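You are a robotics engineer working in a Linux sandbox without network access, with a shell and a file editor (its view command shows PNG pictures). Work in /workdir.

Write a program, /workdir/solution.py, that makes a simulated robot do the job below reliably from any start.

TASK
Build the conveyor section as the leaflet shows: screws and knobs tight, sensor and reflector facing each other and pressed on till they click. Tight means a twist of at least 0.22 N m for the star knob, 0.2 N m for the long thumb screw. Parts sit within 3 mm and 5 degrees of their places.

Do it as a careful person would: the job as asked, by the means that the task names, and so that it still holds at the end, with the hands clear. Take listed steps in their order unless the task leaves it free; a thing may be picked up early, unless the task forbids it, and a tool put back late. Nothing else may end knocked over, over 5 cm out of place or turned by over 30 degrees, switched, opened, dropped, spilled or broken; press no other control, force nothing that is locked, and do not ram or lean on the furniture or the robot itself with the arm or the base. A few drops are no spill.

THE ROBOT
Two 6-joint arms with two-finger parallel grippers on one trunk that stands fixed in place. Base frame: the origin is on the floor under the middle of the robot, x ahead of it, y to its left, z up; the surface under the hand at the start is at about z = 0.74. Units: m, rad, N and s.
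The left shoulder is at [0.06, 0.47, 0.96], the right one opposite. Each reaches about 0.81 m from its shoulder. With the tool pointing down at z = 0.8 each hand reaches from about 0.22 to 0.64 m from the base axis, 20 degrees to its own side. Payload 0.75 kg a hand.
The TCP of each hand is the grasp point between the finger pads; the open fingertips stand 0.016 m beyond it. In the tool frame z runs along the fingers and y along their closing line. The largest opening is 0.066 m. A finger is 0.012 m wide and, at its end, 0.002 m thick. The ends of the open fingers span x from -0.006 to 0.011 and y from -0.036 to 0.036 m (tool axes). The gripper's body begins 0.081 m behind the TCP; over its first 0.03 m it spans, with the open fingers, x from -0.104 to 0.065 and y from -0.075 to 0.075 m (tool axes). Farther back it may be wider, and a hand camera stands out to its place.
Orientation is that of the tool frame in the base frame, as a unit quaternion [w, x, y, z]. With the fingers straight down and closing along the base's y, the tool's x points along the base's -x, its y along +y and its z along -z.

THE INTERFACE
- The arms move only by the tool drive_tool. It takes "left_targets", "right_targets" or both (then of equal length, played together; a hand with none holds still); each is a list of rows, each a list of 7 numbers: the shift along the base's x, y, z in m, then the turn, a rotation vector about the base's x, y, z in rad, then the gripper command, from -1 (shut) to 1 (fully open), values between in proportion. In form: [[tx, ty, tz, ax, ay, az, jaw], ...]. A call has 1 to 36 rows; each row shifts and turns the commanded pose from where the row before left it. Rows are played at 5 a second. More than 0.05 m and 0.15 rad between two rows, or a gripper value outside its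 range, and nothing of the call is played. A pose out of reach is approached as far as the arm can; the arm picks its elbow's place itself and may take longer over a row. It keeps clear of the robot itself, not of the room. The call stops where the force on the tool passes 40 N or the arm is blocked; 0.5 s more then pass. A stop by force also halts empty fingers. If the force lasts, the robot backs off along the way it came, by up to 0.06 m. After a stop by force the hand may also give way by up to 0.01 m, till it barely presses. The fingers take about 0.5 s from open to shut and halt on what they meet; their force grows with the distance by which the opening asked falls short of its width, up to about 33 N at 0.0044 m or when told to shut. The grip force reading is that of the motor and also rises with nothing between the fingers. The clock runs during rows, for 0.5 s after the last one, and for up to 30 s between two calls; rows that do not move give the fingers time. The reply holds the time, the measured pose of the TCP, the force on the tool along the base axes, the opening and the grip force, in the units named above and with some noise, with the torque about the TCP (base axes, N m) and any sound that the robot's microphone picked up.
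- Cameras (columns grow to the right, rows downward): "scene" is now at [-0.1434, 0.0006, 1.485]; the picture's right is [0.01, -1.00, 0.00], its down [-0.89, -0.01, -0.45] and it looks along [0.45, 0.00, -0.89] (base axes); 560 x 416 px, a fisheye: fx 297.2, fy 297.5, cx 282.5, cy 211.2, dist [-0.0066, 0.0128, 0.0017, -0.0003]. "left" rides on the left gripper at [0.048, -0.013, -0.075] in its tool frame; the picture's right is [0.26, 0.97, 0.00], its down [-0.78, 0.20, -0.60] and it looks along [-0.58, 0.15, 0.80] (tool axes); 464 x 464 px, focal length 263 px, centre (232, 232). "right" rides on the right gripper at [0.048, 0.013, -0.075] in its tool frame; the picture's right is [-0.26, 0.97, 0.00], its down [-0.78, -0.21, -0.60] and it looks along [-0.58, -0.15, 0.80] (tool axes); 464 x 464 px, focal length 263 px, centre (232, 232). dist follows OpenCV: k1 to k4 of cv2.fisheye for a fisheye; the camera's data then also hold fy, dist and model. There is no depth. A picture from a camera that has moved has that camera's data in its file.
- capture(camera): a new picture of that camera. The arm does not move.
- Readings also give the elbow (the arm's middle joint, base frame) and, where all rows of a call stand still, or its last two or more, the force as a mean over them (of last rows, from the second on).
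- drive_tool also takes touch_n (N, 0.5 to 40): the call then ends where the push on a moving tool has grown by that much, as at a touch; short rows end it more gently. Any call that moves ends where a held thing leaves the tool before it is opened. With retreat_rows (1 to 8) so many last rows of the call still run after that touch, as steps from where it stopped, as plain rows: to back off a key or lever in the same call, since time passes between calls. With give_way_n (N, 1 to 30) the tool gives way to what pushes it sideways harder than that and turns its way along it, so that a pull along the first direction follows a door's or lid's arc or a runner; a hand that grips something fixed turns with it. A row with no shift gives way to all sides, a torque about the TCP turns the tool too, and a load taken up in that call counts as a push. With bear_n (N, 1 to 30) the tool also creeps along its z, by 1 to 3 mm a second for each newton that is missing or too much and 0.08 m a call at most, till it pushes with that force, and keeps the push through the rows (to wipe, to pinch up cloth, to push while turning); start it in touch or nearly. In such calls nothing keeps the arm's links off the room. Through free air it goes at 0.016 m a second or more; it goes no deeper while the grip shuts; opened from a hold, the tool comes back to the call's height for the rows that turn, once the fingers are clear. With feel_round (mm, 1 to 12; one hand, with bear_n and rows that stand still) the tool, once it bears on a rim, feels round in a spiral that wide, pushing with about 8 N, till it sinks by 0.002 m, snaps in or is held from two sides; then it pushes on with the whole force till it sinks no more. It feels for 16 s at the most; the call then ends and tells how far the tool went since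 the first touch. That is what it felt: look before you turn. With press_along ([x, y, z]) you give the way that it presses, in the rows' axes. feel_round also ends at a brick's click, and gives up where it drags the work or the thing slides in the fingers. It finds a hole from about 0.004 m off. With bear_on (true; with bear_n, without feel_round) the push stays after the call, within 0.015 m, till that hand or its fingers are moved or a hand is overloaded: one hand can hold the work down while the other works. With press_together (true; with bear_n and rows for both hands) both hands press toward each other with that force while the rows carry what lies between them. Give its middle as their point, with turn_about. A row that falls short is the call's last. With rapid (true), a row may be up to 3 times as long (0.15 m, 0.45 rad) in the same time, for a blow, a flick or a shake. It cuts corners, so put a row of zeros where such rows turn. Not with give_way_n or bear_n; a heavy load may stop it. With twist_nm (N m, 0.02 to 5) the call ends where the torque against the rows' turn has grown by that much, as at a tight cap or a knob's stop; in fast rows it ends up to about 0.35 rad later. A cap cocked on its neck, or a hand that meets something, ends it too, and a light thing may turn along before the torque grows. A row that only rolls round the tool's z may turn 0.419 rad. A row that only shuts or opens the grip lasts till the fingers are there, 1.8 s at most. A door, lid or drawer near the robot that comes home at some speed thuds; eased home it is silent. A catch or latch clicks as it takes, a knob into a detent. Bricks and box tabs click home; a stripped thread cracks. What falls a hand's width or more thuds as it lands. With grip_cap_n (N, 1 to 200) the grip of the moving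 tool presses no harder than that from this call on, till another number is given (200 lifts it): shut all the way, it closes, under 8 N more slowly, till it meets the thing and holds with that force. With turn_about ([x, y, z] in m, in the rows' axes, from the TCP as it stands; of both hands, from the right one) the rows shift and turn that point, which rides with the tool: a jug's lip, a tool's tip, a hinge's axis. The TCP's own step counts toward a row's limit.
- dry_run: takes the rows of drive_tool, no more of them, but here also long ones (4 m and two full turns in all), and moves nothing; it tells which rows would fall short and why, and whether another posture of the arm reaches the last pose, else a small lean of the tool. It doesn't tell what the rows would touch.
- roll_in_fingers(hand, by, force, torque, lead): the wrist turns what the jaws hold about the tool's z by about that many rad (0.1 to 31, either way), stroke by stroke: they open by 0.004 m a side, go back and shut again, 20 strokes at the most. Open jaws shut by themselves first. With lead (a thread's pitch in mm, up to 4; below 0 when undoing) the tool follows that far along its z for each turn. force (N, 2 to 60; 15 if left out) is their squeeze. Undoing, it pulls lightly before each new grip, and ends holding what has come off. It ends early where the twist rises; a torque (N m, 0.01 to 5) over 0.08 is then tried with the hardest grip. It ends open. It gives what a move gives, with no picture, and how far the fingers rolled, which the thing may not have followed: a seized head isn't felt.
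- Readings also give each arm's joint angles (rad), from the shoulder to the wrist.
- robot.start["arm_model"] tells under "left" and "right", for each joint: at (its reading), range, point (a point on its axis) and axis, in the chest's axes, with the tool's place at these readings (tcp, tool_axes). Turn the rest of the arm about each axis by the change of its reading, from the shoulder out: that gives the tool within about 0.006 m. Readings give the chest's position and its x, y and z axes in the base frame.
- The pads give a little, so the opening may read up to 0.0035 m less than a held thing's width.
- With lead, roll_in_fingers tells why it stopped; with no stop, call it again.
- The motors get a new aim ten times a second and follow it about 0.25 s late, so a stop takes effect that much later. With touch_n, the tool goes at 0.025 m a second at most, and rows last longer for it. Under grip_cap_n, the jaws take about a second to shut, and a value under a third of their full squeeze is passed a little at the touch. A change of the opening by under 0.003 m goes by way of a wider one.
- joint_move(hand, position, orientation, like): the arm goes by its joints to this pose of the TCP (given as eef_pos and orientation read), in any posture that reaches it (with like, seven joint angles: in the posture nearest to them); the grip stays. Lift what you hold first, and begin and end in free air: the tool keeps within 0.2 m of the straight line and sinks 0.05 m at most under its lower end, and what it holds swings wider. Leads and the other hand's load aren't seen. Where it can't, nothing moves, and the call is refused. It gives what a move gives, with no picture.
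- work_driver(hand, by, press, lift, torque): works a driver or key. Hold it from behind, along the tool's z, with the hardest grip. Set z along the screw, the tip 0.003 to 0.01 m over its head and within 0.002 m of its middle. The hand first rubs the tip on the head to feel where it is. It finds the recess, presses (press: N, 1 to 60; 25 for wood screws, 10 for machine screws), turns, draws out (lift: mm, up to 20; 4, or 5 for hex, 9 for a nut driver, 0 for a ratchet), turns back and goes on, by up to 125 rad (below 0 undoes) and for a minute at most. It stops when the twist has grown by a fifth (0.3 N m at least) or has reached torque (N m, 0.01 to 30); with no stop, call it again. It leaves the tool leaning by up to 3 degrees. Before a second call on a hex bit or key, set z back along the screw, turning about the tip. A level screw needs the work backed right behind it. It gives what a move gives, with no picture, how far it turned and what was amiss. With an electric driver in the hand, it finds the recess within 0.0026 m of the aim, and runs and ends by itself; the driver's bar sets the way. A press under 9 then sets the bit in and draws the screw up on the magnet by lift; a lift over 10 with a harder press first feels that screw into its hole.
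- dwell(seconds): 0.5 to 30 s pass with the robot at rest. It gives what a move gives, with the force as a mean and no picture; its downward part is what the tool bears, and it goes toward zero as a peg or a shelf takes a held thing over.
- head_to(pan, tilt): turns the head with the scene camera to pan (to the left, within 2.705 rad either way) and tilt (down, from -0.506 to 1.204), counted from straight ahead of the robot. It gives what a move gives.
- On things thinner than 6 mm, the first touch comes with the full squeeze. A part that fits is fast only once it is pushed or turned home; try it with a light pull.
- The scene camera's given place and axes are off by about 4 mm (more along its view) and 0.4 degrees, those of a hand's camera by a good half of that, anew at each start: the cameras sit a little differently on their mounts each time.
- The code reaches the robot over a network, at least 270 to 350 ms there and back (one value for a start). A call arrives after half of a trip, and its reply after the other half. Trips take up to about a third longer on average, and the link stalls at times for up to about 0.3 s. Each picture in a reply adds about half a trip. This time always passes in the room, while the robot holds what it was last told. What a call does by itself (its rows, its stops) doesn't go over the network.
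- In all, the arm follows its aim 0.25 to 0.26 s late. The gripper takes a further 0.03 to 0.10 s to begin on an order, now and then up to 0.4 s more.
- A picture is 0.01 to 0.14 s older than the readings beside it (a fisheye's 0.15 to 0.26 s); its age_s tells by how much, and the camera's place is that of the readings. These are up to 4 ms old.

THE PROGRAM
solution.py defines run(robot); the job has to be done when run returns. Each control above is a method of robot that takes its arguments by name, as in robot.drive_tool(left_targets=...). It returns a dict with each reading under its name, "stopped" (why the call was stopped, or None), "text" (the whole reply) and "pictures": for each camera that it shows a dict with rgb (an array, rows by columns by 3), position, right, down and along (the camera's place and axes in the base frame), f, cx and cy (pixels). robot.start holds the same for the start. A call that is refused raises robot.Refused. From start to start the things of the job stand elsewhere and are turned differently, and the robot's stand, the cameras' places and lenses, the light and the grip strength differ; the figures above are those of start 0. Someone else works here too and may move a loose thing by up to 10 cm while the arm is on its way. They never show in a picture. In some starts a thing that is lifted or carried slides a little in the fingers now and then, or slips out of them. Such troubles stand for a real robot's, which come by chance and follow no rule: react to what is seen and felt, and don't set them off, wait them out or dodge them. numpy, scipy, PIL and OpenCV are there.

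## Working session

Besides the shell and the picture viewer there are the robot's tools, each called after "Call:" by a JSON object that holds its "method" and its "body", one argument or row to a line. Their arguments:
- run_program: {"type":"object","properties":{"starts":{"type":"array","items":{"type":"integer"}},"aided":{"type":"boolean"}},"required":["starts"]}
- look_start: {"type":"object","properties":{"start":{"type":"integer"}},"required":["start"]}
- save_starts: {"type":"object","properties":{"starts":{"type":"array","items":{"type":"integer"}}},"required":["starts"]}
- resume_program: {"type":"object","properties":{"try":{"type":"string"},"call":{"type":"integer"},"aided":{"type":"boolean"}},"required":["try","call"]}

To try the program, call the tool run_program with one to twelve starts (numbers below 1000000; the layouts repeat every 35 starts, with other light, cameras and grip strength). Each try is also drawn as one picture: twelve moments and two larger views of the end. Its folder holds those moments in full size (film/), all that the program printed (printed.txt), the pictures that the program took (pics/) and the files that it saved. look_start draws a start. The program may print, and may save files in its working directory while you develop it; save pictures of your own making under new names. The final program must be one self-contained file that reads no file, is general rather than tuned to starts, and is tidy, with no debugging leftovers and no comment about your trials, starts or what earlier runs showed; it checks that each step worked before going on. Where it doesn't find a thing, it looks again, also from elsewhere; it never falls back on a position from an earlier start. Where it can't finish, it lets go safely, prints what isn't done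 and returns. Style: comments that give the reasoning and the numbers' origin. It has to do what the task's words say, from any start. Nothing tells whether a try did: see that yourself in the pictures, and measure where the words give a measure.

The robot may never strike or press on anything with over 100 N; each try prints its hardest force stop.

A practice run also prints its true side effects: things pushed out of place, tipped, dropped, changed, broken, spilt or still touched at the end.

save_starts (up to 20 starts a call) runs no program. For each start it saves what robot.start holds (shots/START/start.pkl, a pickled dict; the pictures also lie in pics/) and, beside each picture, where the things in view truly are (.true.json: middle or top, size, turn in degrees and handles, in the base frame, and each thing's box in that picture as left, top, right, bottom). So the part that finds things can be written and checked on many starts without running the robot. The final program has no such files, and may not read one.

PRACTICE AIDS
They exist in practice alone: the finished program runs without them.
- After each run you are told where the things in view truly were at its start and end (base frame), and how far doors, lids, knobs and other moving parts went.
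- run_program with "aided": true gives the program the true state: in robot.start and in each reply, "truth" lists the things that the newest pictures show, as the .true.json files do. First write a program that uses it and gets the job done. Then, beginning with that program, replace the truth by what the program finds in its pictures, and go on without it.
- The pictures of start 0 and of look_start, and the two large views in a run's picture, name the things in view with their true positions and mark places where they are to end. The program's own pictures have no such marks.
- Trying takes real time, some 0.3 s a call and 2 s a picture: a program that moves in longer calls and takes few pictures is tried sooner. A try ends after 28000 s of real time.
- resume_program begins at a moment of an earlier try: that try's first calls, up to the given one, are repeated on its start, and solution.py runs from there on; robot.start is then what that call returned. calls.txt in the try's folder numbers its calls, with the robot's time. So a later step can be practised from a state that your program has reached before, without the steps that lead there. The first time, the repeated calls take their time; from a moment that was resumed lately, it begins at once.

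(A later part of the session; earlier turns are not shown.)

```bash
cd /workdir && wc -l src/*.py && cat mk.sh && cat src/p1_math.py src/p2_vision.py
```

```text
   141 src/p1_math.py
   336 src/p2_vision.py
   219 src/p3_parts.py
   239 src/p4_overview.py
   349 src/p5_robot.py
   297 src/p6_bench.py
   279 src/p7_hands.py
   465 src/p8_job.py
  2325 total
#!/bin/bash
# mk.sh out extra...
out=$1; shift
cat /workdir/src/p*.py /workdir/dev/dbg.py "$@" > $out
import math
from collections import namedtuple
from functools import cached_property, lru_cache
from itertools import product

import cv2
import numpy as np
from scipy.spatial.transform import Rotation

MM = 0.001
DEG = math.pi / 180
TABLE = 0.74  # height of the bench, from the robot's description
EX, EY, EZ = np.eye(3)


# ---------------------------------------------------------------- geometry
# Poses are 4 x 4 matrices in the base frame unless their name says otherwise.

def rot(vector):
    if np.ndim(vector) > 1:
        return Rotation.from_rotvec(vector).as_matrix()
    return cv2.Rodrigues(np.asarray(vector, float))[0]


def rotvec(matrix):
    return Rotation.from_matrix(matrix).as_rotvec()


def pose(R=np.eye(3), p=(0, 0, 0)):
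    T = np.eye(4)
    T[:3, :3], T[:3, 3] = R, p
    return T


def flat(x, y, yaw=0.0, z=TABLE):
    return pose(rot(EZ * yaw), (x, y, z))


def at(x=0, y=0, z=0, R=np.eye(3)):
    """A pose given in millimetres."""
    return pose(R, np.array([x, y, z]) * MM)


def inv(T):
    return pose(T[:3, :3].T, -T[:3, :3].T @ T[:3, 3])


def carry(T, points):
    return np.asarray(points) @ T[:3, :3].T + T[:3, 3]


def shifted(T, step):
    return pose(T[:3, :3], T[:3, 3] + step)


def raised(T, height):
    return shifted(T, EZ * height)


def at_height(T, z):
    return raised(T, z - T[2, 3])


def spins(T, axis, degrees):
    """T turned about one of its own axes by each of these angles."""
    return [T @ pose(rot(axis * d * DEG)) for d in degrees]


def swivelled(T, point, turn):
    """T turned about a point by a rotation vector."""
    return pose(rot(turn), point) @ shifted(T, -point)


def nudged(T, d):
    """T shifted by d[:3] and turned about its own origin by d[3:], both in base axes."""
    return pose(rot(d[3:]) @ T[:3, :3], T[:3, 3] + d[:3])


def gap(A, B):
    """The nudge that takes B to A."""
    return np.r_[A[:3, 3] - B[:3, 3], rotvec(A[:3, :3] @ B[:3, :3].T)]


def norm(v):
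    return float(np.linalg.norm(v))


def unit(v):
    v = np.asarray(v, float)
    return v / np.maximum(np.linalg.norm(v, axis=-1, keepdims=True), 1e-12)


def heading(T):
    return math.atan2(T[1, 0], T[0, 0])


def wrap(angle):
    return (angle + math.pi) % (2 * math.pi) - math.pi


def angle_between(a, b):
    return math.acos(np.clip(unit(a) @ unit(b), -1, 1))


# ---------------------------------------------------------------- arm kinematics
# Link lengths and joint ranges are those of robot.start["arm_model"]. Joint angles
# here are six, and all count the same way round on both arms.

SIGN = {"left": 1, "right": -1}
UPPER_ARM, ELBOW_OFFSET, FOREARM, HAND = 0.3, 0.0595, 0.3, 0.1997
JOINT_LOW = np.array([-3.05, -1.81, 0.04, -3.05, -1.83, -3.05])
JOINT_HIGH = np.array([3.05, 1.22, 3.10, 3.05, 2.19, 3.05])
DOWN = np.diag([-1.0, 1.0, -1.0])


def forward(shoulder, q):
    """The tool's pose at joint angles q, and its Jacobian."""
    links = ((2, (0, 0, 0)), (1, (ELBOW_OFFSET, 0, UPPER_ARM)), (1, (0, 0, FOREARM)),
             (2, (0, 0, 0)), (1, (0, 0, 0)), (2, (0, 0, HAND)))
    R, p, points, axes = np.eye(3), shoulder, [], []
    for angle, (axis, link) in zip(q, links):
        points.append(p)
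        axes.append(R[:, axis])
        c, s = math.cos(angle), math.sin(angle)
        R = R @ ([[c, -s, 0], [s, c, 0], [0, 0, 1]] if axis == 2 else [[c, 0, s], [0, 1, 0], [-s, 0, c]])
        p = p + R @ link
    return pose(R, p), np.vstack([np.cross(axes, p - np.array(points)).T, np.transpose(axes)])


def inverse(shoulder, T):
    """Joint angles for a tool pose with the elbow up; past its reach the arm is left nearly straight."""
    w = T[:3, 3] - HAND * T[:3, 2] - shoulder
    upper, offset = math.hypot(ELBOW_OFFSET, UPPER_ARM), math.atan2(ELBOW_OFFSET, UPPER_ARM)
    bend = math.acos(np.clip((w @ w - upper ** 2 - FOREARM ** 2) / (2 * upper * FOREARM), -1, 0.998))
    swing = math.atan2(w[1], w[0])
    pitch = (math.atan2(math.hypot(w[0], w[1]), w[2]) - offset
             - math.atan2(FOREARM * math.sin(bend), upper + FOREARM * math.cos(bend)))
    W = (rot(EZ * swing) @ rot(EY * (pitch + bend + offset))).T @ T[:3, :3]
    return np.array([swing, pitch, bend + offset, math.atan2(W[1, 2], W[0, 2]),
                     math.acos(np.clip(W[2, 2], -1, 1)), math.atan2(W[2, 1], -W[2, 0])])


# ---------------------------------------------------------------- pictures and outlines

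class Shape:
    """A thing's outline for edge matching, and the solids that can hide it. Sizes go in as mm."""

    def __init__(self, spacing):
        self.spacing = spacing
        self.points, self.tangents = np.zeros((0, 3)), np.zeros((0, 3))
        self.boxes, self.rods = [], []

    def path(self, *corners):
        for a, b in zip(np.array(corners[:-1], float), np.array(corners[1:], float)):
            count = max(1, round(norm(b - a) / self.spacing))
            along = (np.arange(count)[:, None] + 0.5) / count
            self.points = np.vstack([self.points, (a + (b - a) * along) * MM])
            self.tangents = np.vstack([self.tangents, np.tile(unit(b - a), (count, 1))])

    def ring(self, centre, radius, axis=2):
        count = max(10, round(2 * math.pi * radius / self.spacing))
        turn = np.arange(count + 1) * 2 * math.pi / count
        circle = np.c_[np.cos(turn), np.sin(turn), 0 * turn] * radius / math.cos(math.pi / count)
        for a, b in zip(np.roll(circle, axis + 1, 1)[:-1] + centre, np.roll(circle, axis + 1, 1)[1:] + centre):
            self.points = np.vstack([self.points, (a + b) / 2 * MM])
            self.tangents = np.vstack([self.tangents, unit(b - a)])

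    def box(self, a, b, edges=False):
        low, high = np.minimum(a, b), np.maximum(a, b)
        self.boxes.append((low * MM, high * MM))
        if edges:
            around = [(low[0], low[1]), (high[0], low[1]), (high[0], high[1]), (low[0], high[1])]
            for z in (low[2], high[2]):
                self.path(*[(*c, z) for c in around + around[:1]])
            for c in around:
                self.path((*c, low[2]), (*c, high[2]))

    def rod(self, start, length, radius, axis=2, rims=(), outline=True):
        """A cylinder along one of the thing's axes; rims names the ends (0, 1) that show as edges."""
        count = max(2, round(length / self.spacing)) if outline else 0
        self.rods.append((np.array(start) * MM, length * MM, radius * MM, axis, count))
        for end in rims:
            self.ring(np.array(start) + np.eye(3)[axis] * length * end, radius, axis)

    def outline(self, eye):
        """Edge points with their tangents; a cylinder's two side lines depend on the eye's place."""
        points, tangents = [self.points], [self.tangents]
        for start, length, radius, axis, count in self.rods:
            along = np.eye(3)[axis]
            out = eye - start - along * (eye - start)[axis]
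            cos = min(radius / max(norm(out), 1e-9), 1.0)
            line = start + np.outer((np.arange(count) + 0.5) / max(count, 1) * length, along)
            for side in (-1, 1):
                sideways = side * math.sqrt(1 - cos ** 2) * np.cross(along, unit(out))
                points.append(line + radius * (cos * unit(out) + sideways))
                tangents.append(np.tile(along, (count, 1)))
        return np.vstack(points), np.vstack(tangents)

    def hides(self, points, eye, grow=-0.4 * MM):
        """Which points have one of the solids between them and the eye."""
        ray = eye - points
        ray = np.where(np.abs(ray) < 1e-9, 1e-9, ray)
        hidden = np.zeros(len(points), bool)
        if self.boxes:
            low, high = np.array(self.boxes).transpose(1, 0, 2)
            t0 = (low - grow - points[:, None]) / ray[:, None]
            t1 = (high + grow - points[:, None]) / ray[:, None]
            hidden |= (np.minimum(t0, t1).max(2).clip(0) < np.maximum(t0, t1).min(2).clip(None, 1)).any(1)
        for start, length, radius, axis, _ in self.rods:
            o, d = np.roll(points - start, -axis - 1, 1), np.roll(ray, -axis - 1, 1)
            a, b = (d[:, :2] ** 2).sum(1), (o[:, :2] * d[:, :2]).sum(1)
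            root = np.sqrt((b ** 2 - a * ((o[:, :2] ** 2).sum(1) - (radius + grow) ** 2)).clip(0))
            t0, t1 = (-grow - o[:, 2]) / d[:, 2], (length + grow - o[:, 2]) / d[:, 2]
            enter = np.maximum((-b - root) / a, np.minimum(t0, t1)).clip(0)
            hidden |= enter < np.minimum((-b + root) / a, np.maximum(t0, t1)).clip(None, 1)
        return hidden

    def distance(self, points):
        """Each point's distance from the solids; 0 inside them."""
        nearest = np.full(len(points), np.inf)
        if self.boxes:
            low, high = np.array(self.boxes).transpose(1, 0, 2)
            outside = np.maximum(low - points[:, None], points[:, None] - high).clip(0)
            nearest = np.sqrt((outside ** 2).sum(2).min(1))
        for start, length, radius, axis, _ in self.rods:
            o = np.roll(points - start, -axis - 1, 1)
            nearest = np.minimum(nearest, np.hypot((np.hypot(o[:, 0], o[:, 1]) - radius).clip(0),
                                                   np.maximum(-o[:, 2], o[:, 2] - length).clip(0)))
        return nearest

    @cached_property
    def bounds(self):
        corners = np.vstack([self.points] + [np.array(box) for box in self.boxes])
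        return corners.min(0), corners.max(0)

    @cached_property
    def middle(self):
        return sum(self.bounds) / 2

    @cached_property
    def solids(self):
        """The corners of each solid."""
        corners = [np.array([(x, y, z) for x, y, z in product(*np.transpose(box))]) for box in self.boxes]
        circle = [(math.cos(a), math.sin(a)) for a in np.arange(12) * math.pi / 6]
        for start, length, radius, axis, _ in self.rods:
            corners.append(start + np.roll([(radius * c, radius * s, h) for c, s in circle for h in (0, length)], axis + 1, 1))
        return corners

    @cached_property
    def size(self):
        return norm(self.bounds[1] - self.bounds[0])

    @cached_property
    def skin(self):
        """A thinned set of surface points, for collision checks."""
        points = np.vstack([self.outline(self.middle + eye)[0] for eye in np.eye(3)])
        return points[np.unique(np.round(points / 0.008), axis=0, return_index=True)[1]]


class View:
    """One picture with its camera's pose T (columns: right, down, along)."""

    EDGE = 0.02  # the slope of sqrt(brightness) per pixel at which an edge counts half

    def __init__(self, picture):
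        self.rgb = np.asarray(picture["rgb"])
        self.focal = np.array([picture["f"], picture.get("fy", picture["f"])])
        self.centre = np.array([picture["cx"], picture["cy"]]) - 0.5
        self.fisheye = picture.get("dist")
        u, _, v = np.linalg.svd(np.c_[picture["right"], picture["down"], picture["along"]])
        self.T = pose(u @ v, picture["position"])
        self.blind = np.zeros(self.rgb.shape[:2], np.uint8)  # pixels that the fingers cover
        self.screens = []  # (shape, pose) of things known to stand in the view
        self.frame_score = 0.0
        # Scaled to a like brightness, and the root evens out the grain of dark and bright parts.
        level = np.percentile(self.rgb[::4, ::4].max(2), 75)
        smooth = cv2.GaussianBlur(np.sqrt(self.rgb.astype(np.float32) * (0.6 / max(level, 30)) + 0.01), (0, 0), 0.7)
        self.gx = cv2.Sobel(smooth, -1, 1, 0, scale=1 / 8)
        self.gy = cv2.Sobel(smooth, -1, 0, 1, scale=1 / 8)

    def pixels(self, points):
        P = carry(inv(self.T), points)
        if self.fisheye is None:
            return P[..., :2] / np.maximum(P[..., 2:], 1e-3) * self.focal + self.centre
        radius = np.maximum(np.linalg.norm(P[..., :2], axis=-1, keepdims=True), 1e-9)
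        angle = np.arctan2(radius, P[..., 2:])
        bent = angle * np.polyval([*self.fisheye[::-1], 1], angle ** 2)
        return P[..., :2] / radius * bent * self.focal + self.centre

    def sees(self, pixels):
        i = np.round(pixels).astype(int)
        ok = (i >= 2).all(-1) & (i < np.array(self.blind.shape[::-1]) - 2).all(-1)
        ok[ok] = self.blind[i[ok][:, 1], i[ok][:, 0]] == 0
        return ok

    def normals(self, points, tangents):
        along = unit(self.pixels(points + 1e-4 * tangents) - self.pixels(points))
        return np.stack([-along[..., 1], along[..., 0]], -1)

    def cone(self, shape, T):
        """The direction in which a shape is seen, and roughly its angular radius."""
        ray = carry(T, shape.middle) - self.T[:3, 3]
        distance = norm(ray)
        return ray / distance, 0.6 * shape.size / distance

    def edges(self, shape, T):
        """The visible edge points of a shape at pose T, and their tangents."""
        eye = carry(inv(T), self.T[:3, 3])
        local, tangents = shape.outline(eye)
        points = carry(T, local)
        keep = np.flatnonzero(self.sees(self.pixels(points)))
        keep = keep[~shape.hides(local[keep], eye)]
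        sight, size = self.cone(shape, T)
        for other, where in self.screens:
            other_sight, other_size = self.cone(other, where)
            if norm(sight - other_sight) < size + other_size and (other is not shape or norm(where[:3, 3] - T[:3, 3]) > 0.015):
                back = inv(where)
                keep = keep[~other.hides(carry(back, points[keep]), carry(back, self.T[:3, 3]), grow=0.5 * MM)]
        return points[keep], tangents[keep] @ T[:3, :3].T

    def match(self, pixels, normals, reach):
        """For each point the offset along its normal to the likeliest parallel edge, and that edge's weight."""
        steps = np.arange(-reach - 1, reach + 1.01, 0.5)
        along = np.c_[normals[:, 1], -normals[:, 0]]
        gx = gy = 0
        for k in (-1.2, 0, 1.2):
            where = ((pixels + k * along)[:, None] + normals[:, None] * steps[:, None]).astype(np.float32)
            gx = gx + cv2.remap(self.gx, where, None, cv2.INTER_LINEAR) / 3
            gy = gy + cv2.remap(self.gy, where, None, cv2.INTER_LINEAR) / 3
        across, beside = (np.linalg.norm(gx * d[:, 0, None, None] + gy * d[:, 1, None, None], axis=2)
                          for d in (normals, along))
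        g = (across - beside).clip(0)
        mid = g[:, 1:-1]
        weight = mid ** 2 / (mid ** 2 + self.EDGE ** 2) * (mid > g[:, :-2]) * (mid >= g[:, 2:])
        k = np.argmax(weight * np.exp(-0.5 * (steps[1:-1] / (0.6 * reach)) ** 2), 1)
        row = np.arange(len(pixels))
        a, b, c = g[row, k], g[row, k + 1], g[row, k + 2]
        peak = 0.25 * (a - c) / np.minimum(a - 2 * b + c, -1e-9)
        return steps[k + 1] + peak * (weight[row, k] > 0), weight[row, k]

    def pulls(self, shape, T, reach):
        """For each visible edge point of a shape: how a nudge moves it across its edge, and its match and normal."""
        points, tangents = self.edges(shape, T)
        if len(points) < 12:
            return None
        pixels, normals = self.pixels(points), self.normals(points, tangents)
        J = np.stack([((self.pixels(points + 1e-5 * e) - pixels) * normals).sum(1) / 1e-5 for e in np.eye(3)], 1)
        return (np.c_[J, np.cross(points - T[:3, 3], J)], *self.match(pixels, normals, reach), normals)

    @cached_property
    def maps(self):
        """Blurred edge strength, for each of eight directions."""
        maps = []
        for turn in np.arange(8) * math.pi / 8:
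            c, s = math.cos(turn), math.sin(turn)
            g = (np.linalg.norm(self.gx * c + self.gy * s, axis=2)
                 - 1.5 * np.linalg.norm(self.gy * c - self.gx * s, axis=2)).clip(0)
            maps.append(cv2.GaussianBlur(g * g / (g * g + self.EDGE ** 2), (0, 0), 1.6))
        return np.array(maps)

    def directions(self, points, tangents):
        normals = self.normals(points, tangents)
        return np.round(np.arctan2(normals[:, 1], normals[:, 0]) / (math.pi / 8)).astype(int) % 8

    def mute_known(self):
        """Takes the edges of the known things out of the maps, so that a search is not drawn to them."""
        points, tangents = (np.vstack(part) for part in zip(*(self.edges(shape, T) for shape, T in self.screens)))
        known = np.zeros(self.maps.shape, np.uint8)
        known[(self.directions(points, tangents), *np.round(self.pixels(points)).astype(int).T[::-1])] = 1
        for k in range(8):
            self.maps[k][cv2.dilate(known[k - 1] | known[k] | known[k - 7], np.ones((7, 7), np.uint8)) > 0] *= 0.25

    def agreement(self, points, tangents):
        """Mean edge strength under each of several outlines (first axis); quick and blurred, for searching."""
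        pixels = self.pixels(points)
        seen = self.sees(pixels)
        i = np.round(pixels).astype(int) * seen[..., None]
        return np.where(seen, self.maps[self.directions(points[len(points) // 2], tangents), i[..., 1], i[..., 0]], 0.08).mean(1)


class Fit:
    """A pose found by edge matching. score is the share of the outline that met an edge,
    count the number of visible outline points, and sureness the inverse covariance of a nudge."""

    def __init__(self, T, score=0.0, count=0, sureness=np.zeros((6, 6))):
        self.T, self.score, self.count, self.sureness = T, score, count, sureness


def spread(shift_mm, turn_deg, axes=np.eye(3)):
    """Inverse covariance of a nudge with these deviations along and about the given axes."""
    W = np.zeros((6, 6))
    W[:3, :3] = axes @ np.diag(1 / (np.ones(3) * shift_mm * MM) ** 2) @ axes.T
    W[3:, 3:] = axes @ np.diag(1 / (np.ones(3) * turn_deg * DEG) ** 2) @ axes.T
    return W


def robust_step(J, offsets, weights, reach, prior, pull):
    """Weighted least squares that discounts stray matches. Neighbouring points err alike,
    so each counts as if it were only good to the search reach."""
    step = np.zeros(J.shape[1])
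    for _ in range(4):
        w = weights / (1 + ((offsets - J @ step) / (0.4 * reach)) ** 2) / reach ** 2
        step = np.linalg.solve((J.T * w) @ J + prior, (J.T * w) @ offsets + prior @ pull)
    return step, weights * np.exp(-0.5 * ((offsets - J @ step) / 0.8) ** 2), (J.T * w) @ J


def fit(views, shape, T, prior, expected=None, reaches=(6, 4, 3, 2, 1.5, 1.5)):
    """Pulls a shape from pose T onto the edges of one picture or a list of them, held to the expected pose by the prior."""
    expected = T if expected is None else expected
    for reach in reaches:
        pulls = list(filter(None, (view.pulls(shape, T, reach) for view in (views if isinstance(views, list) else [views]))))
        if not pulls:
            return Fit(T)
        J, offsets, weights, _ = (np.concatenate(part) for part in zip(*pulls))
        step, met, sureness = robust_step(J, offsets, weights, reach, prior, gap(expected, T))
        T = nudged(T, step)
    # Many parallel edges count little more than a few, or the sides of a long thing would outvote its ends.
    crowding = np.concatenate([0.02 + ((n @ n[::1 + len(n) // 100].T) ** 8).mean(1) for *_, n in pulls])
    return Fit(T, float(np.average(met, weights=crowding ** -0.8)), len(met), sureness)


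def best_slides(views, shape, poses, slides, keep):
    """Each pose goes by whichever of the slides suits the pictures best; gives the few that then suit best."""
    found = []
    for T in poses:
        scores = np.zeros(len(slides))
        for view in views:
            points, tangents = view.edges(shape, T)
            if len(points) >= 12:
                some = slice(None, None, 1 + len(points) * len(views) // 150)
                scores += view.agreement(points[some] + slides[:, None], tangents[some])
        found.append((scores.max(), shifted(T, slides[np.argmax(scores)])))
    return [T for _, T in sorted(found, key=lambda f: -f[0])[:keep]]


def search(view, shape, T, span, turns, keep=4):
    """The likeliest poses among T slid up to span over the table and turned about the vertical."""
    step = 2.5 * norm(T[:3, 3] - view.T[:3, 3]) / view.focal[0]  # the edge maps are that many pixels wide
    grid = np.arange(-math.ceil(span / step), math.ceil(span / step) + 1) * step
    slides = np.array([(x, y, 0) for x in grid for y in grid])
    middle = carry(T, shape.middle)
    found = []
    for turn in turns:
        turned = swivelled(T, middle, EZ * turn)
        points, tangents = view.edges(shape, turned)
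        if len(points) >= 12:
            some = slice(None, None, 1 + len(points) // 160)
            scores = view.agreement(points[some] + slides[:, None], tangents[some])
            for _ in range(keep):
                k = np.argmax(scores)
                found.append((scores[k], turn, slides[k], shifted(turned, slides[k])))
                scores[np.linalg.norm(slides - slides[k], axis=1) < 2.5 * step] = -1
    size = np.ptp(shape.points, axis=0).max() / 2
    chosen = []
    for _, turn, slide, where in sorted(found, key=lambda f: -f[0]):
        if len(chosen) < keep and all(norm(slide - s) + abs(wrap(turn - t)) * size > 2.4 * step for t, s, _ in chosen):
            chosen.append((turn, slide, where))
    return [where for _, _, where in chosen]


def search_aim(view, shape, T, keep=6):
    """The likeliest poses if the camera is aimed up to 7 degrees otherwise than it reads."""
    points, tangents = view.edges(shape, T)
    if len(points) < 12:
        return []
    some, eye = slice(None, None, 1 + len(points) // 250), view.T[:3, 3]
    grid = np.arange(-32, 33, 2.5) / view.focal[0]
    turns = np.array([(a, b, c * DEG) for a in grid for b in grid for c in (-6, -4, -2, 0, 2, 4, 6)])
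    Rs = rot(turns @ view.T[:3, :3].T)
    scores = view.agreement(np.einsum("kij,nj->kni", Rs, points[some] - eye) + eye, tangents[some])
    found = []
    for _ in range(keep):
        k = np.argmax(scores)
        found.append(pose(Rs[k], eye - Rs[k] @ eye) @ T)
        scores[np.linalg.norm((turns - turns[k])[:, :2], axis=1) < 7 / view.focal[0]] = -1
    return found
```

```bash
cd /workdir && cat src/p3_parts.py src/p4_overview.py
```

```text
# ---------------------------------------------------------------- the parts
# Sizes (mm) were measured by fitting these outlines to close hand-camera pictures.

SLOTS = [-148 + 50 * k for k in range(6)]  # along the frame, whose x points to the end plate
WALL_Y, WALL_TOP, AXLE_Z = 77, 56, 45.3
GUIDE_PIN, STUD, SENSOR_PIN = -123, -23, 77
STUD_TOP, SENSOR_PIN_TOP = 88, 90
PLATE_TOP, HOLE_X, HOLE_Y = 42, 157, 36


def frame_shape():
    s = Shape(5)
    for m in (-1, 1):
        inner, outer, back = m * 65.8, m * 88, m * 80  # a wall's two faces, and the back of its slots
        s.box((-173, inner, 7.5), (173, outer, 41.3))
        s.box((-173, back, 39), (127, outer, WALL_TOP))
        s.path((173, outer, 7.5), (-173, outer, 7.5), (-173, outer, WALL_TOP), (127, outer, WALL_TOP),
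               (127, outer, 41.3), (173, outer, 41.3), (173, outer, 7.5))
        s.path((127, inner, 7.5), (-173, inner, 7.5), (-173, inner, WALL_TOP), (-173, outer, WALL_TOP))
        s.path((127, inner, 41.3), (127, inner, WALL_TOP), (127, outer, WALL_TOP))
        ends = [-173] + [x + e * 7.5 for x in SLOTS for e in (-1, 1)] + [127]
        for a, b in zip(ends[::2], ends[1::2]):
            s.path((a, inner, WALL_TOP), (b, inner, WALL_TOP))
            s.box((a, inner, 39), (b, outer, WALL_TOP))
            s.box((max(a - 2.8, -173), inner, 39), (min(b + 2.8, 127), outer, 52))
        for x in SLOTS:
            s.path((x - 7.5, back, WALL_TOP), (x + 7.5, back, WALL_TOP))
            s.path((x - 4.7, inner, 41.3), (x + 4.7, inner, 41.3))
            for e in (-1, 1):
                s.path((x + e * 7.5, back, WALL_TOP), (x + e * 7.5, inner, WALL_TOP),
                       (x + e * 4.7, inner, 52), (x + e * 4.7, inner, 41.3))
                s.path((x + e * 4.7, inner, 52), (x + e * 4.7, back, 52))
        for x, top, radius in ((GUIDE_PIN, 76.5, 3.75), (STUD, STUD_TOP, 3.6), (SENSOR_PIN, SENSOR_PIN_TOP, 3.75)):
            s.rod((x, m * WALL_Y, WALL_TOP), top - WALL_TOP - 0.8, radius)
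            s.ring((x, m * WALL_Y, top - 0.5), radius - 0.3)
        s.ring((HOLE_X, m * HOLE_Y, PLATE_TOP), 4)
    for x in (-155, -23):  # cross members
        s.box((x - 12, -66, 9), (x + 12, 66, 25.5))
        for e in (-12, 12):
            for z in (9, 25.5):
                s.path((x + e, -66, z), (x + e, 66, z))
    s.box((127, -67, 9), (173, 67, PLATE_TOP))
    s.path((127, -66, PLATE_TOP), (127, 66, PLATE_TOP))
    s.path((173, -88, PLATE_TOP), (173, 88, PLATE_TOP))
    return s


def roller_shape(half=61, radius=14, axle=3.6, end=78):
    s = Shape(3)
    s.rod((-half, 0, 0), 2 * half, radius, axis=0, rims=(0, 1))
    s.rod((-end, 0, 0), end - half, axle, axis=0, rims=(0,))
    s.rod((half, 0, 0), end - half, axle, axis=0, rims=(1,))
    return s


def rail_shape(half=146, width=11, height=22, hole=4.5):
    s = Shape(4)
    s.box((-half, -width, 0), (half, width, height), edges=True)
    for x in (-100, 0, 100):
        s.ring((x, 0, height), hole)
    return s


def stop_shape(front=-22, wall=-14, back=14, base=8, half=55.8, top=44, hole=4.3, pad=-26, low=15, high=39, side=51):
    """The end stop, with its origin under the middle between its holes and its bumper toward -x."""
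    s = Shape(3)
    profile = [(front, 0), (front, top), (wall, top), (wall, base), (back, base), (back, 0)]
    s.box((front, -half, 0), (wall, half, top))
    s.box((front, -half, 0), (back, half, base))
    s.box((pad, -side, low), (front + 1, side, high))
    for m in (-1, 1):
        s.path(*[(x, m * half, z) for x, z in profile + profile[:1]])
        s.ring((0, m * HOLE_Y, base), hole)
    for x, z in profile:
        s.path((x, -half, z), (x, half, z))
    s.path((pad, -side, high), (pad, -side, low), (pad, side, low), (pad, side, high))
    return s


def screw_shape(thread=16, neck=57, length=71, core=3.8, shank=6.9, head=12.6):
    """The thumb screw, standing on its tip."""
    s = Shape(2)
    s.rod((0, 0, 0), thread, core, rims=(0,))
    s.rod((0, 0, thread), neck - thread, shank, rims=(0,))
    s.rod((0, 0, neck), length - neck, head, rims=(0, 1))
    return s


def knob_shape(hub=8.7, under=15.4, rim=22.8, top=25, mean=16.96, lobe=2.36, face=0.88, recess=0.32):
    """The star knob, with one of its five lobes toward x. Its top face and recess are smaller stars."""
    s = Shape(3)
    s.rod((0, 0, 0), under, hub, rims=(0,))
    turn = np.linspace(0, 2 * math.pi, 51)
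    star = (mean + lobe * np.cos(5 * turn))[:, None] * np.c_[np.cos(turn), np.sin(turn)]
    for outline, z in ((star, under), (star, rim), (star * face, top), (star[::2] * recess, top)):
        s.path(*[(x, y, z) for x, y in outline])
    for size, low, high in ((1, under, rim), (face, rim, top)):
        s.rod((0, 0, low), high - low, size * (mean - lobe) - 0.3, outline=False)
        for tip in star[:50:10]:
            s.rod((*size * (tip - 6 * unit(tip)), low), high - low, size * 5.8, outline=False)
    return s


def eye_shape(lens, socket=9.9, low=(-9.9, -12, 13.9), high=(9.9, 12, 40.1), bend=1.6):
    """The light sensor or its reflector: a box with rounded edges on a socket. Its red lens or panel faces x,
    like the white arrow on its top."""
    s = Shape(2)
    s.rod((0, 0, 0), low[2] + bend, socket, rims=(0,))
    for axis, along in enumerate(np.eye(3)):
        s.box(low + bend * (1 - along), high - bend * (1 - along))
        for corner in product(*[(low[k] + bend, high[k] - bend)[:1 + (k != axis)] for k in range(3)]):
            s.rod(corner, high[axis] - low[axis] - 2 * bend, bend, axis)
    s.path(*[(x, y, high[2]) for x, y in ((8.4, 0), (-6.1, 7.3), (-6.1, -7.3), (8.4, 0))])
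    if lens:
        s.rod((high[0], 0, 28.2), 2, 6.3, axis=0, rims=(0, 1))
    else:
        s.box((0, -9.65, 17.6), (11.3, 9.65, 37.6))
        s.path(*[(11.3, m * 9.65, z) for m, z in ((-1, 17.6), (1, 17.6), (1, 37.6), (-1, 37.6), (-1, 17.6))])
    return s


def block_shape():
    s = Shape(4)
    s.box((-60, -25, 0), (60, 25, 20), edges=True)
    for x in (-35, 35):
        s.ring((x, 0, 20), 4.3)
    return s


def leaflet_shape():
    """An A3 board, with its origin in the middle of its lower edge."""
    s = Shape(10)
    s.box((0, -210, 0), (6, 210, 297))
    s.path((0, -210, 0), (0, 210, 0), (0, 210, 297), (0, -210, 297), (0, -210, 0))
    return s


FRAME = frame_shape()
PAD = np.array([3, 0, 10]) * MM  # the middle of the finger pads in the tool frame


class Kind:
    """A kind of thing: how it looks, lies and is gripped.

    rest: its pose when it lies on the table at x = y = yaw = 0.
    turns: how many like poses it has in a full turn on the table."""

    def __init__(self, name, shape, rest, turns, grasps=()):
        self.name, self.shape, self.rest, self.turns = name, shape, rest, turns
        self.lobes = range(-32, 33, 8) if turns == 5 else [0]  # turns to try where only its outline tells them apart
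        self.grasps = sorted(grasps, key=lambda g: abs(g.lean))

    def freedom(self, span):
        """The prior for fitting it as it lies. A screw may rest on its tip or on its shoulder."""
        rise, tilt = (1.5, 2) if self is SCREW else (0.7, 0.3)
        return spread((span / MM, span / MM, rise), (tilt, tilt, 20))

    def rests(self, T):
        """The heights at which it may lie: a roller in its rack is 8 mm higher than one on the table."""
        if self is ROLLER and T[2, 3] < TABLE + 0.03:
            return [at_height(T, TABLE + z * MM) for z in (22, 14)]
        return [T]

    def lying(self, x, y, yaw):
        """Its pose on the table with its middle over x, y."""
        T = flat(0, 0, yaw) @ self.rest
        return shifted(T, np.r_[[x, y] - carry(T, self.shape.middle)[:2], 0])

    def alike(self, T):
        """Poses that come to the same as T, since the part is round or alike at both ends."""
        if self is ROLLER:
            return [S for end in spins(T, EZ, (0, 180)) for S in spins(end, EX, range(-42, 43, 6))]
        return spins(T, EZ, range(0, 360, {SCREW: 12, KNOB: 30, RAIL: 180}.get(self, 360)))


# tool: the tool's pose in the part's frame. skews: by how many degrees the open fingers may come at it askew.
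Grasp = namedtuple("Grasp", "tool width cost lean skews")


def grasps(point, width, yaws=(0, 180), leans=range(-60, 43, 6), cost=0.0, skews=(0,)):
    """Grasps with this point (mm) between the pads. The tool points along the part's -z, turned by
    each yaw and then leant about its closing line by each lean (degrees)."""
    turns = [(rot(EZ * yaw * DEG) @ DOWN @ rot(EY * lean * DEG), lean) for yaw in yaws for lean in leans]
    return [Grasp(pose(R, np.array(point) * MM - R @ PAD), width * MM, cost, lean, skews) for R, lean in turns]


ROLLER = Kind("roller", roller_shape(), at(z=14), 2, grasps((0, 0, 0), 28, skews=(0, -22, 22, -42, 42)))
RAIL = Kind("guide rail", rail_shape(), at(), 2,
            [g for x in (-30, -15, 0, 15, 30) for g in grasps((x, 0, 13), 22, cost=abs(x) / 25)])
STOP = Kind("end stop", stop_shape(), at(), 1, grasps((-20, 0, 33), 12, (90, 270), skews=(0, -20, 20, -40, 40)))
# The screw lies on its head's rim and its tip. It is gripped with the camera on the tip's side.
SCREW = Kind("thumb screw", screw_shape(), at(z=3.5, R=rot(EY * 82 * DEG)), 1,
             grasps((0, 0, 64), 25, [0], range(-106, -39, 6))
             + grasps((-2, 0, 34), 14, [0], range(-124, -63, 6), 1.5, (0, -25, 25, -45, 45)))
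# The knob is gripped with its axis on the tool's, so that the wrist alone can turn it.
KNOB = Kind("star knob", knob_shape(), at(), 5, grasps((-3, 0, 19.5), 35, [0]))
EYE_GRASPS = (grasps((0, 0, 30), 24, skews=(0, -12, 12))
              + grasps((0, 0, 34), 21, (90, 270), cost=0.3, skews=(0, -12, 12)))
SENSOR = Kind("light sensor", eye_shape(lens=True), at(), 1, EYE_GRASPS)
REFLECTOR = Kind("reflector", eye_shape(lens=False), at(), 1, EYE_GRASPS)
BASE = Kind("frame", FRAME, at(), 1)
BLOCK = Kind("wooden block", block_shape(), at(), 2)
LEAFLET = Kind("leaflet", leaflet_shape(), at(z=5, R=rot(EY * 30 * DEG)), 1)

# How many there are of each kind, and the merit (see Overview) that parts true finds from false ones.
STOCK = {RAIL: (2, 0.33), STOP: (1, 0.25), BLOCK: (1, 0.24), ROLLER: (6, 0.22),
         SENSOR: (1, 0.1), REFLECTOR: (1, 0.17), SCREW: (2, 0.22), KNOB: (2, 0.24)}


class Thing:
    """Something on the bench. seat is its pose in the frame's axes, while it rests on the frame."""

    def __init__(self, kind, T):
        self.kind, self.shape, self.name, self.T, self.seat = kind, kind.shape, kind.name, T, None

    @property
    def centre(self):
        return carry(self.T, self.shape.middle)

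# ---------------------------------------------------------------- finding things in a wide view

CELL = 0.003
GRID = np.stack(np.meshgrid(np.arange(0.18, 0.95, CELL), np.arange(-0.81, 0.81, CELL), indexing="ij"), -1)


def blur(a, sigma):
    return cv2.GaussianBlur(a.astype(np.float32), (0, 0), sigma)


def grown(mask, cells):
    return cv2.dilate(mask.astype(np.uint8), cv2.getStructuringElement(cv2.MORPH_ELLIPSE, (2 * cells + 1,) * 2)) > 0


def ramp(value, low, high):
    return ((value - low) / (high - low)).clip(0, 1)


def level(points, height):
    """Points of the plan, at a height over the table."""
    return np.concatenate([points, np.full((*points.shape[:-1], 1), TABLE + height)], -1)


@lru_cache(maxsize=None)
def footprint(kind, yaw):
    """The cells under a lying part, in a window round its middle."""
    half = round(kind.shape.size / 2 / CELL) + 8
    if yaw:
        turn = cv2.getRotationMatrix2D((half, half), yaw / DEG, 1)
        return cv2.warpAffine(footprint(kind, 0).astype(np.float32), turn, (2 * half + 1,) * 2) > 0.5
    window = np.stack(np.meshgrid(*[np.arange(-half, half + 1) * CELL] * 2, indexing="ij"), -1)
    back = inv(kind.lying(0, 0, 0))
    return kind.shape.hides(carry(back, level(window, 0).reshape(-1, 3)), carry(back, 99 * EZ), 0).reshape(2 * half + 1, -1)


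def cells_under(solids):
    cells = np.zeros(GRID.shape[:2], bool)
    for shape, T in solids:
        for corners in shape.solids:
            outline = np.round((carry(T, corners)[:, :2] - GRID[0, 0]) / CELL).astype(np.int32)
            cv2.fillConvexPoly(cells.view(np.uint8), cv2.convexHull(outline[:, ::-1].copy()), 1)
    return cells


def overlap(image, mask):
    """The mean of an image under a mask, for every place of the mask."""
    return cv2.filter2D(image.astype(np.float32), -1, mask / mask.sum(), borderType=cv2.BORDER_CONSTANT)


class Overview:
    """What stands out from the bench in a picture. The bench's colour changes smoothly with light and
    sheen, so it is followed outward from its bluest-green patches for as long as no edge is met."""

    def __init__(self, view, bench=None):
        """bench: the cells of the bench's top, if they are known already."""
        self.view = view
        r, g, b = np.moveaxis(np.log(view.rgb.astype(np.float32) + 10), -1, 0)
        colour = blur(np.stack([(r + g + b) / 3, r - g, g - b], -1), 0.6)
        soft = blur(colour, 0.9)
        slope = np.hypot(cv2.Sobel(soft, -1, 1, 0), cv2.Sobel(soft, -1, 0, 1)).max(2) / 8
        central = self.covered((np.abs(GRID - (0.55, 0)) < (0.22, 0.6)).all(2) if bench is None else bench) & (slope < 0.03)
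        if central.sum() < 200:
            central = slope <= np.median(slope)
        teal = central & (colour[..., 1] < np.percentile(colour[central][:, 1], 20) + 0.15)
        teal &= np.abs(colour[..., 2] - np.median(colour[teal][:, 2])) < 0.12
        bare = teal = ~grown(~teal, 1)
        for _ in range(12):
            small = cv2.resize(np.dstack([colour * bare[..., None], bare]), None, fx=0.5, fy=0.5,
                               interpolation=cv2.INTER_AREA)
            small = blur(small, 1.8) + 0.02 * blur(small, 6) + 1e-4 * small.mean((0, 1))
            bright, red, yellow = np.moveaxis(colour - cv2.resize(small[..., :3] / small[..., 3:], r.shape[::-1]), -1, 0)
            # Grey parts differ from the bench by 0.25 to 0.4 in log red over green; shadows darken it by up to 0.5.
            odd = np.max([red / 0.22, bright / 0.4, -bright / 0.75, np.abs(yellow) / 0.25], 0).clip(0, 1)
            smooth = (odd < 0.4) & (slope < 0.04) & (view.blind == 0)
            patches = cv2.connectedComponents(smooth.astype(np.uint8), connectivity=4)[1]
            bare = np.isin(patches, patches[teal]) & smooth
        self.bare = self.plan(bare | (odd < 0.4) & grown(bare, 2) & (bright > -0.2), 0) > 0.5
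        self.odd, self.dark = odd, ramp(bright, 0.6, -0.1)
        plain = odd * ramp(np.abs(yellow), 0.4, 0.25)
        warm = ramp(yellow, 0.1, 0.25)  # strong light washes the colours out, so these are lenient
        self.signs = {BASE: odd, LEAFLET: odd, ROLLER: plain, RAIL: plain * ramp(bright, -0.2, 0.4),
                      STOP: odd * (0.4 + 0.3 * warm + 0.3 * ramp(yellow, 0.4, 0.7)), BLOCK: odd * (0.55 + 0.45 * warm),
                      SENSOR: ramp(yellow, -0.08, -0.3), REFLECTOR: warm * ramp(red, 0.35, 0.7),
                      KNOB: plain * ramp(bright, 0.7, 0.2), SCREW: np.maximum(plain, ramp(bright, -0.3, -0.7))}
        if bench is None:
            hull = cv2.convexHull(np.argwhere(self.bare | (np.abs(GRID - (0.55, 0)) < 0.01).all(2))[:, ::-1].astype(np.int32))
            bench = ~grown(cv2.fillConvexPoly(np.zeros(self.bare.shape, np.uint8), hull, 1) == 0, 2)
        self.bench, self.on_bench = bench, self.covered(bench)
        self.open = view.blind == 0  # pixels that are not yet accounted for

    def covered(self, cells):
        """The pixels that show these cells of the table."""
        pixels = self.view.pixels(level(GRID[cells], 0))
        mask = np.zeros(self.view.blind.shape, bool)
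        mask[tuple(np.round(pixels[self.view.sees(pixels)]).astype(int).T[::-1])] = True
        return ~grown(~grown(mask, 4), 4)

    def plan(self, image, height):
        """An image of the picture's size, laid out on GRID at a height over the table."""
        pixels = self.view.pixels(level(GRID, height)).astype(np.float32)
        return cv2.remap(image.astype(np.float32), pixels, None, cv2.INTER_LINEAR)

    def silhouette(self, shape, T):
        mask = np.zeros(self.view.blind.shape, np.uint8)
        for corners in shape.solids:
            pixels = self.view.pixels(carry(T, corners)).clip(-2000, 2500)
            cv2.fillConvexPoly(mask, cv2.convexHull(np.round(pixels).astype(np.int32)), 1)
        return mask > 0

    def account_for(self, solids, margin=2):
        for shape, T in solids:
            self.open = self.open & ~grown(self.silhouette(shape, T), margin)

    def guesses(self, kind, keep, allowed):
        """The likeliest poses of a lying part: its colour fills its footprint, and the bench shows round it."""
        height = carry(kind.lying(0, 0, 0), kind.shape.middle)[2] - TABLE + 0.006 * (kind is ROLLER)
        inside, around = (self.plan(a * self.open * self.on_bench, height) for a in (self.signs[kind], self.odd))
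        best, yaws = np.zeros(inside.shape), np.zeros(inside.shape)
        for yaw in np.arange(0, math.pi, max(0.015 / kind.shape.size, 4 * DEG)) if kind.shape.size > 0.07 else [0]:
            body = footprint(kind, yaw)
            score = overlap(inside, body) * (1 - 0.7 * overlap(around, grown(body, 4 if kind is ROLLER else 6) & ~grown(body, 1)))
            yaws[score > best] = yaw
            best = np.maximum(best, score)
        best *= allowed
        while keep and best.max() > 0.12:
            k = np.unravel_index(np.argmax(best), best.shape)
            yield raised(kind.lying(*GRID[k], yaws[k]), 0.006 * (kind is ROLLER))
            best[np.linalg.norm((GRID - GRID[k]) @ rot(EZ * yaws[k])[:2, :2] / (0.02 + kind.shape.size / 6, 0.025), axis=2) < 1] = 0
            keep -= 1

    def blocked(self):
        """The cells beyond the bench or under something that is not accounted for. Shadows stand out less than that."""
        return grown(~grown(self.plan(self.odd * self.open, 0.004) < 0.85, 1), 1) | ~self.bench

    def find_large(self, kind, x, turns):
        """The frame or the leaflet, by its edges alone, anywhere near the middle of the bench."""
        starts = search(self.view, kind.shape, kind.lying(x, 0.03, 0), 0.24, np.array(turns) * DEG, 8)
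        fits = [fit(self.view, kind.shape, T, kind.freedom(0.02), reaches=(4, 2.5, 1.5, 1.5)) for T in starts]
        best = max(fits, key=lambda f: f.score * self.tint(kind, f.T), default=Fit(None))
        if kind is BASE and best.count:  # end for end it looks much the same, so that is always tried too
            turned = search(self.view, FRAME, best.T, 0.008, [math.pi], 3)
            fits = [best] + [fit(self.view, FRAME, T, kind.freedom(0.02), reaches=(4, 2.5, 1.5, 1.5)) for T in turned]
            best = max(fits, key=lambda f: f.score)
        return best

    def find(self, kind, keep, allowed):
        """Edge fits of a lying part round the likeliest places."""
        step = min(0.008 / kind.shape.size, 12 * DEG)
        if kind.shape.size < 0.1:
            span, turns = 0.3 * kind.shape.size, np.arange(0, 2 * math.pi / kind.turns, step)
        else:
            span, turns = 0.015, [k * step + half for k in range(-3, 4) for half in (0, math.pi)[:3 - kind.turns]]
        for guess in self.guesses(kind, keep, allowed):
            yield max((fit(self.view, kind.shape, T, kind.freedom(span), reaches=(4, 2.5, 1.5, 1.5))
                       for rest in kind.rests(guess) for T in search(self.view, kind.shape, rest, span, turns, 4)),
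                      key=lambda f: f.score, default=Fit(guess))

    def tint(self, kind, T):
        """How much of a part's silhouette has its colour and is not yet accounted for.
        A part may overhang the bench, but the floor there tells less."""
        mask = self.silhouette(kind.shape, T) & (self.view.blind == 0)
        return float((self.signs[kind] * self.open * (0.5 + 0.5 * self.on_bench))[mask].mean()) if mask.any() else 0.0

    def marks(self, kind):
        """Where the picture has a part's colour, whatever it lies on. Known things of that colour count little."""
        marks = self.signs[kind] * (self.dark if kind in (KNOB, SCREW) else 1)
        return marks * np.where(self.open, 1, 0.6 if kind in (KNOB, SCREW, STOP) else 1)

    def marked(self, kind, T):
        mask = self.silhouette(kind.shape, T) & (self.view.blind == 0)
        return self.signs[kind][mask].mean() if mask.any() else 0.5

    def merit(self, kind, found):
        """How well a fit stands for a part that is seen whole: its edges match, it has the colour, and the bench
        shows beyond both its ends. (An outline also fits on a piece of something longer, but then that goes on.)"""
        mask = self.silhouette(kind.shape, found.T)
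        if not found.count or self.view.sees(self.view.pixels(carry(found.T, kind.shape.skin))).mean() < 0.97:
            return 0.0
        unseen = self.view.blind > 0
        ring = grown(mask, 6) & ~grown(mask, 2) & (self.open & self.on_bench | unseen)
        body = np.argwhere(mask)
        lengthwise = np.linalg.eigh(np.cov(body.T))[1][:, 1]
        along, odd = np.argwhere(ring) @ lengthwise, np.maximum(self.odd, unseen)[ring]
        ends = along < (body @ lengthwise).min() + 1, along > (body @ lengthwise).max() - 1
        return found.score * self.tint(kind, found.T) * (1 - max(odd[end].sum() / (end.sum() + 3) for end in ends))


def cube(reach_mm, step_mm):
    return np.array(list(product(np.arange(-reach_mm, reach_mm + 0.1, step_mm) * MM, repeat=3)))


def find_anyhow(sights, kind, spot):
    """Finds a part that may lie any way up, and on or against other things, in several pictures of one spot.
    Long parts are sought by their edges, and small ones where their colour shows in all the pictures."""
    views, shape, groups = [sight.view for sight in sights], kind.shape, []
    solids = views[0].screens
    for view in views:
        view.mute_known()

    def in_room(points):
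        return np.all([other.distance(carry(inv(T), points)) > 0 for other, T in solids], 0) & (points[:, 2] > TABLE)

    if kind in (ROLLER, RAIL):
        for view, height in zip(views, (0.025, 0.003, 0.05)):
            lying = raised(kind.lying(*spot[:2], 0), height)
            for T in search(view, shape, lying, 0.12, np.arange(0, math.pi, 0.008 / shape.size), 4):
                ray = unit(carry(T, shape.middle) - view.T[:3, 3])
                slides = np.array([(a * ray + b * T[:3, 0]) * MM for a in range(-45, 46, 3) for b in range(-16, 17, 4)])
                tilts = [swivelled(T, carry(T, shape.middle), T[:3, 1] * tilt * DEG) for tilt in range(-36, 37, 3)]
                groups.append(best_slides(views, shape, tilts, slides, 2))
    else:
        cells = cube(140, 4)
        cells = cells[(cells[:, 2] > 0.006) & (cells[:, 2] < 0.11)] + (*spot[:2], TABLE)
        odds = np.ones(len(cells))
        for sight in sights:
            pixels = sight.view.pixels(cells)
            seen = sight.view.sees(pixels)
            i = np.round(pixels).astype(int) * seen[:, None]
            odds *= np.where(seen, blur(sight.marks(kind), 5)[i[:, 1], i[:, 0]], 0.3)
        odds *= in_room(cells)
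        ups = [unit(up) for up in product((-1, 0, 1), repeat=3) if any(up)]
        turns = [rot(EZ * yaw * DEG) @ Rotation.align_vectors([EZ], [up])[0].as_matrix() for up in ups
                 for yaw in range(0, 360, 10 if kind is STOP else 20)]
        for _ in range(3):
            centre = cells[np.argmax(odds)]
            odds[np.linalg.norm(cells - centre, axis=1) < 0.6 * shape.size] = 0
            poses = [pose(R, centre - R @ shape.middle) for R in turns]
            groups.append(best_slides(views, shape, poses, cube(12, 4) * (1 + 0.6 * (shape.size > 0.07)), 8))
    fits = []
    for poses in groups:
        for step in np.array([0.012, 0.008, 0.005]) / shape.size:
            turned = [swivelled(T, carry(T, shape.middle), m * axis * step) for T in poses for axis in np.eye(3) for m in (-1, 1)]
            poses = best_slides(views, shape, poses + turned, cube(4, 2), min(len(poses), 4))
        fits += [fit(views, shape, T, spread(5, 10), reaches=(4, 3, 2, 1.5, 1.5)) for T in poses]
    for found in fits:
        inside = carry(found.T, shape.middle + 0.7 * (shape.skin - shape.middle))
        found.score *= ramp(in_room(inside).mean(), 0.7, 0.95) * (0.5 + 0.5 * np.mean([s.marked(kind, found.T) for s in sights]))
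    return max(fits, key=lambda f: f.score, default=Fit(None))
```

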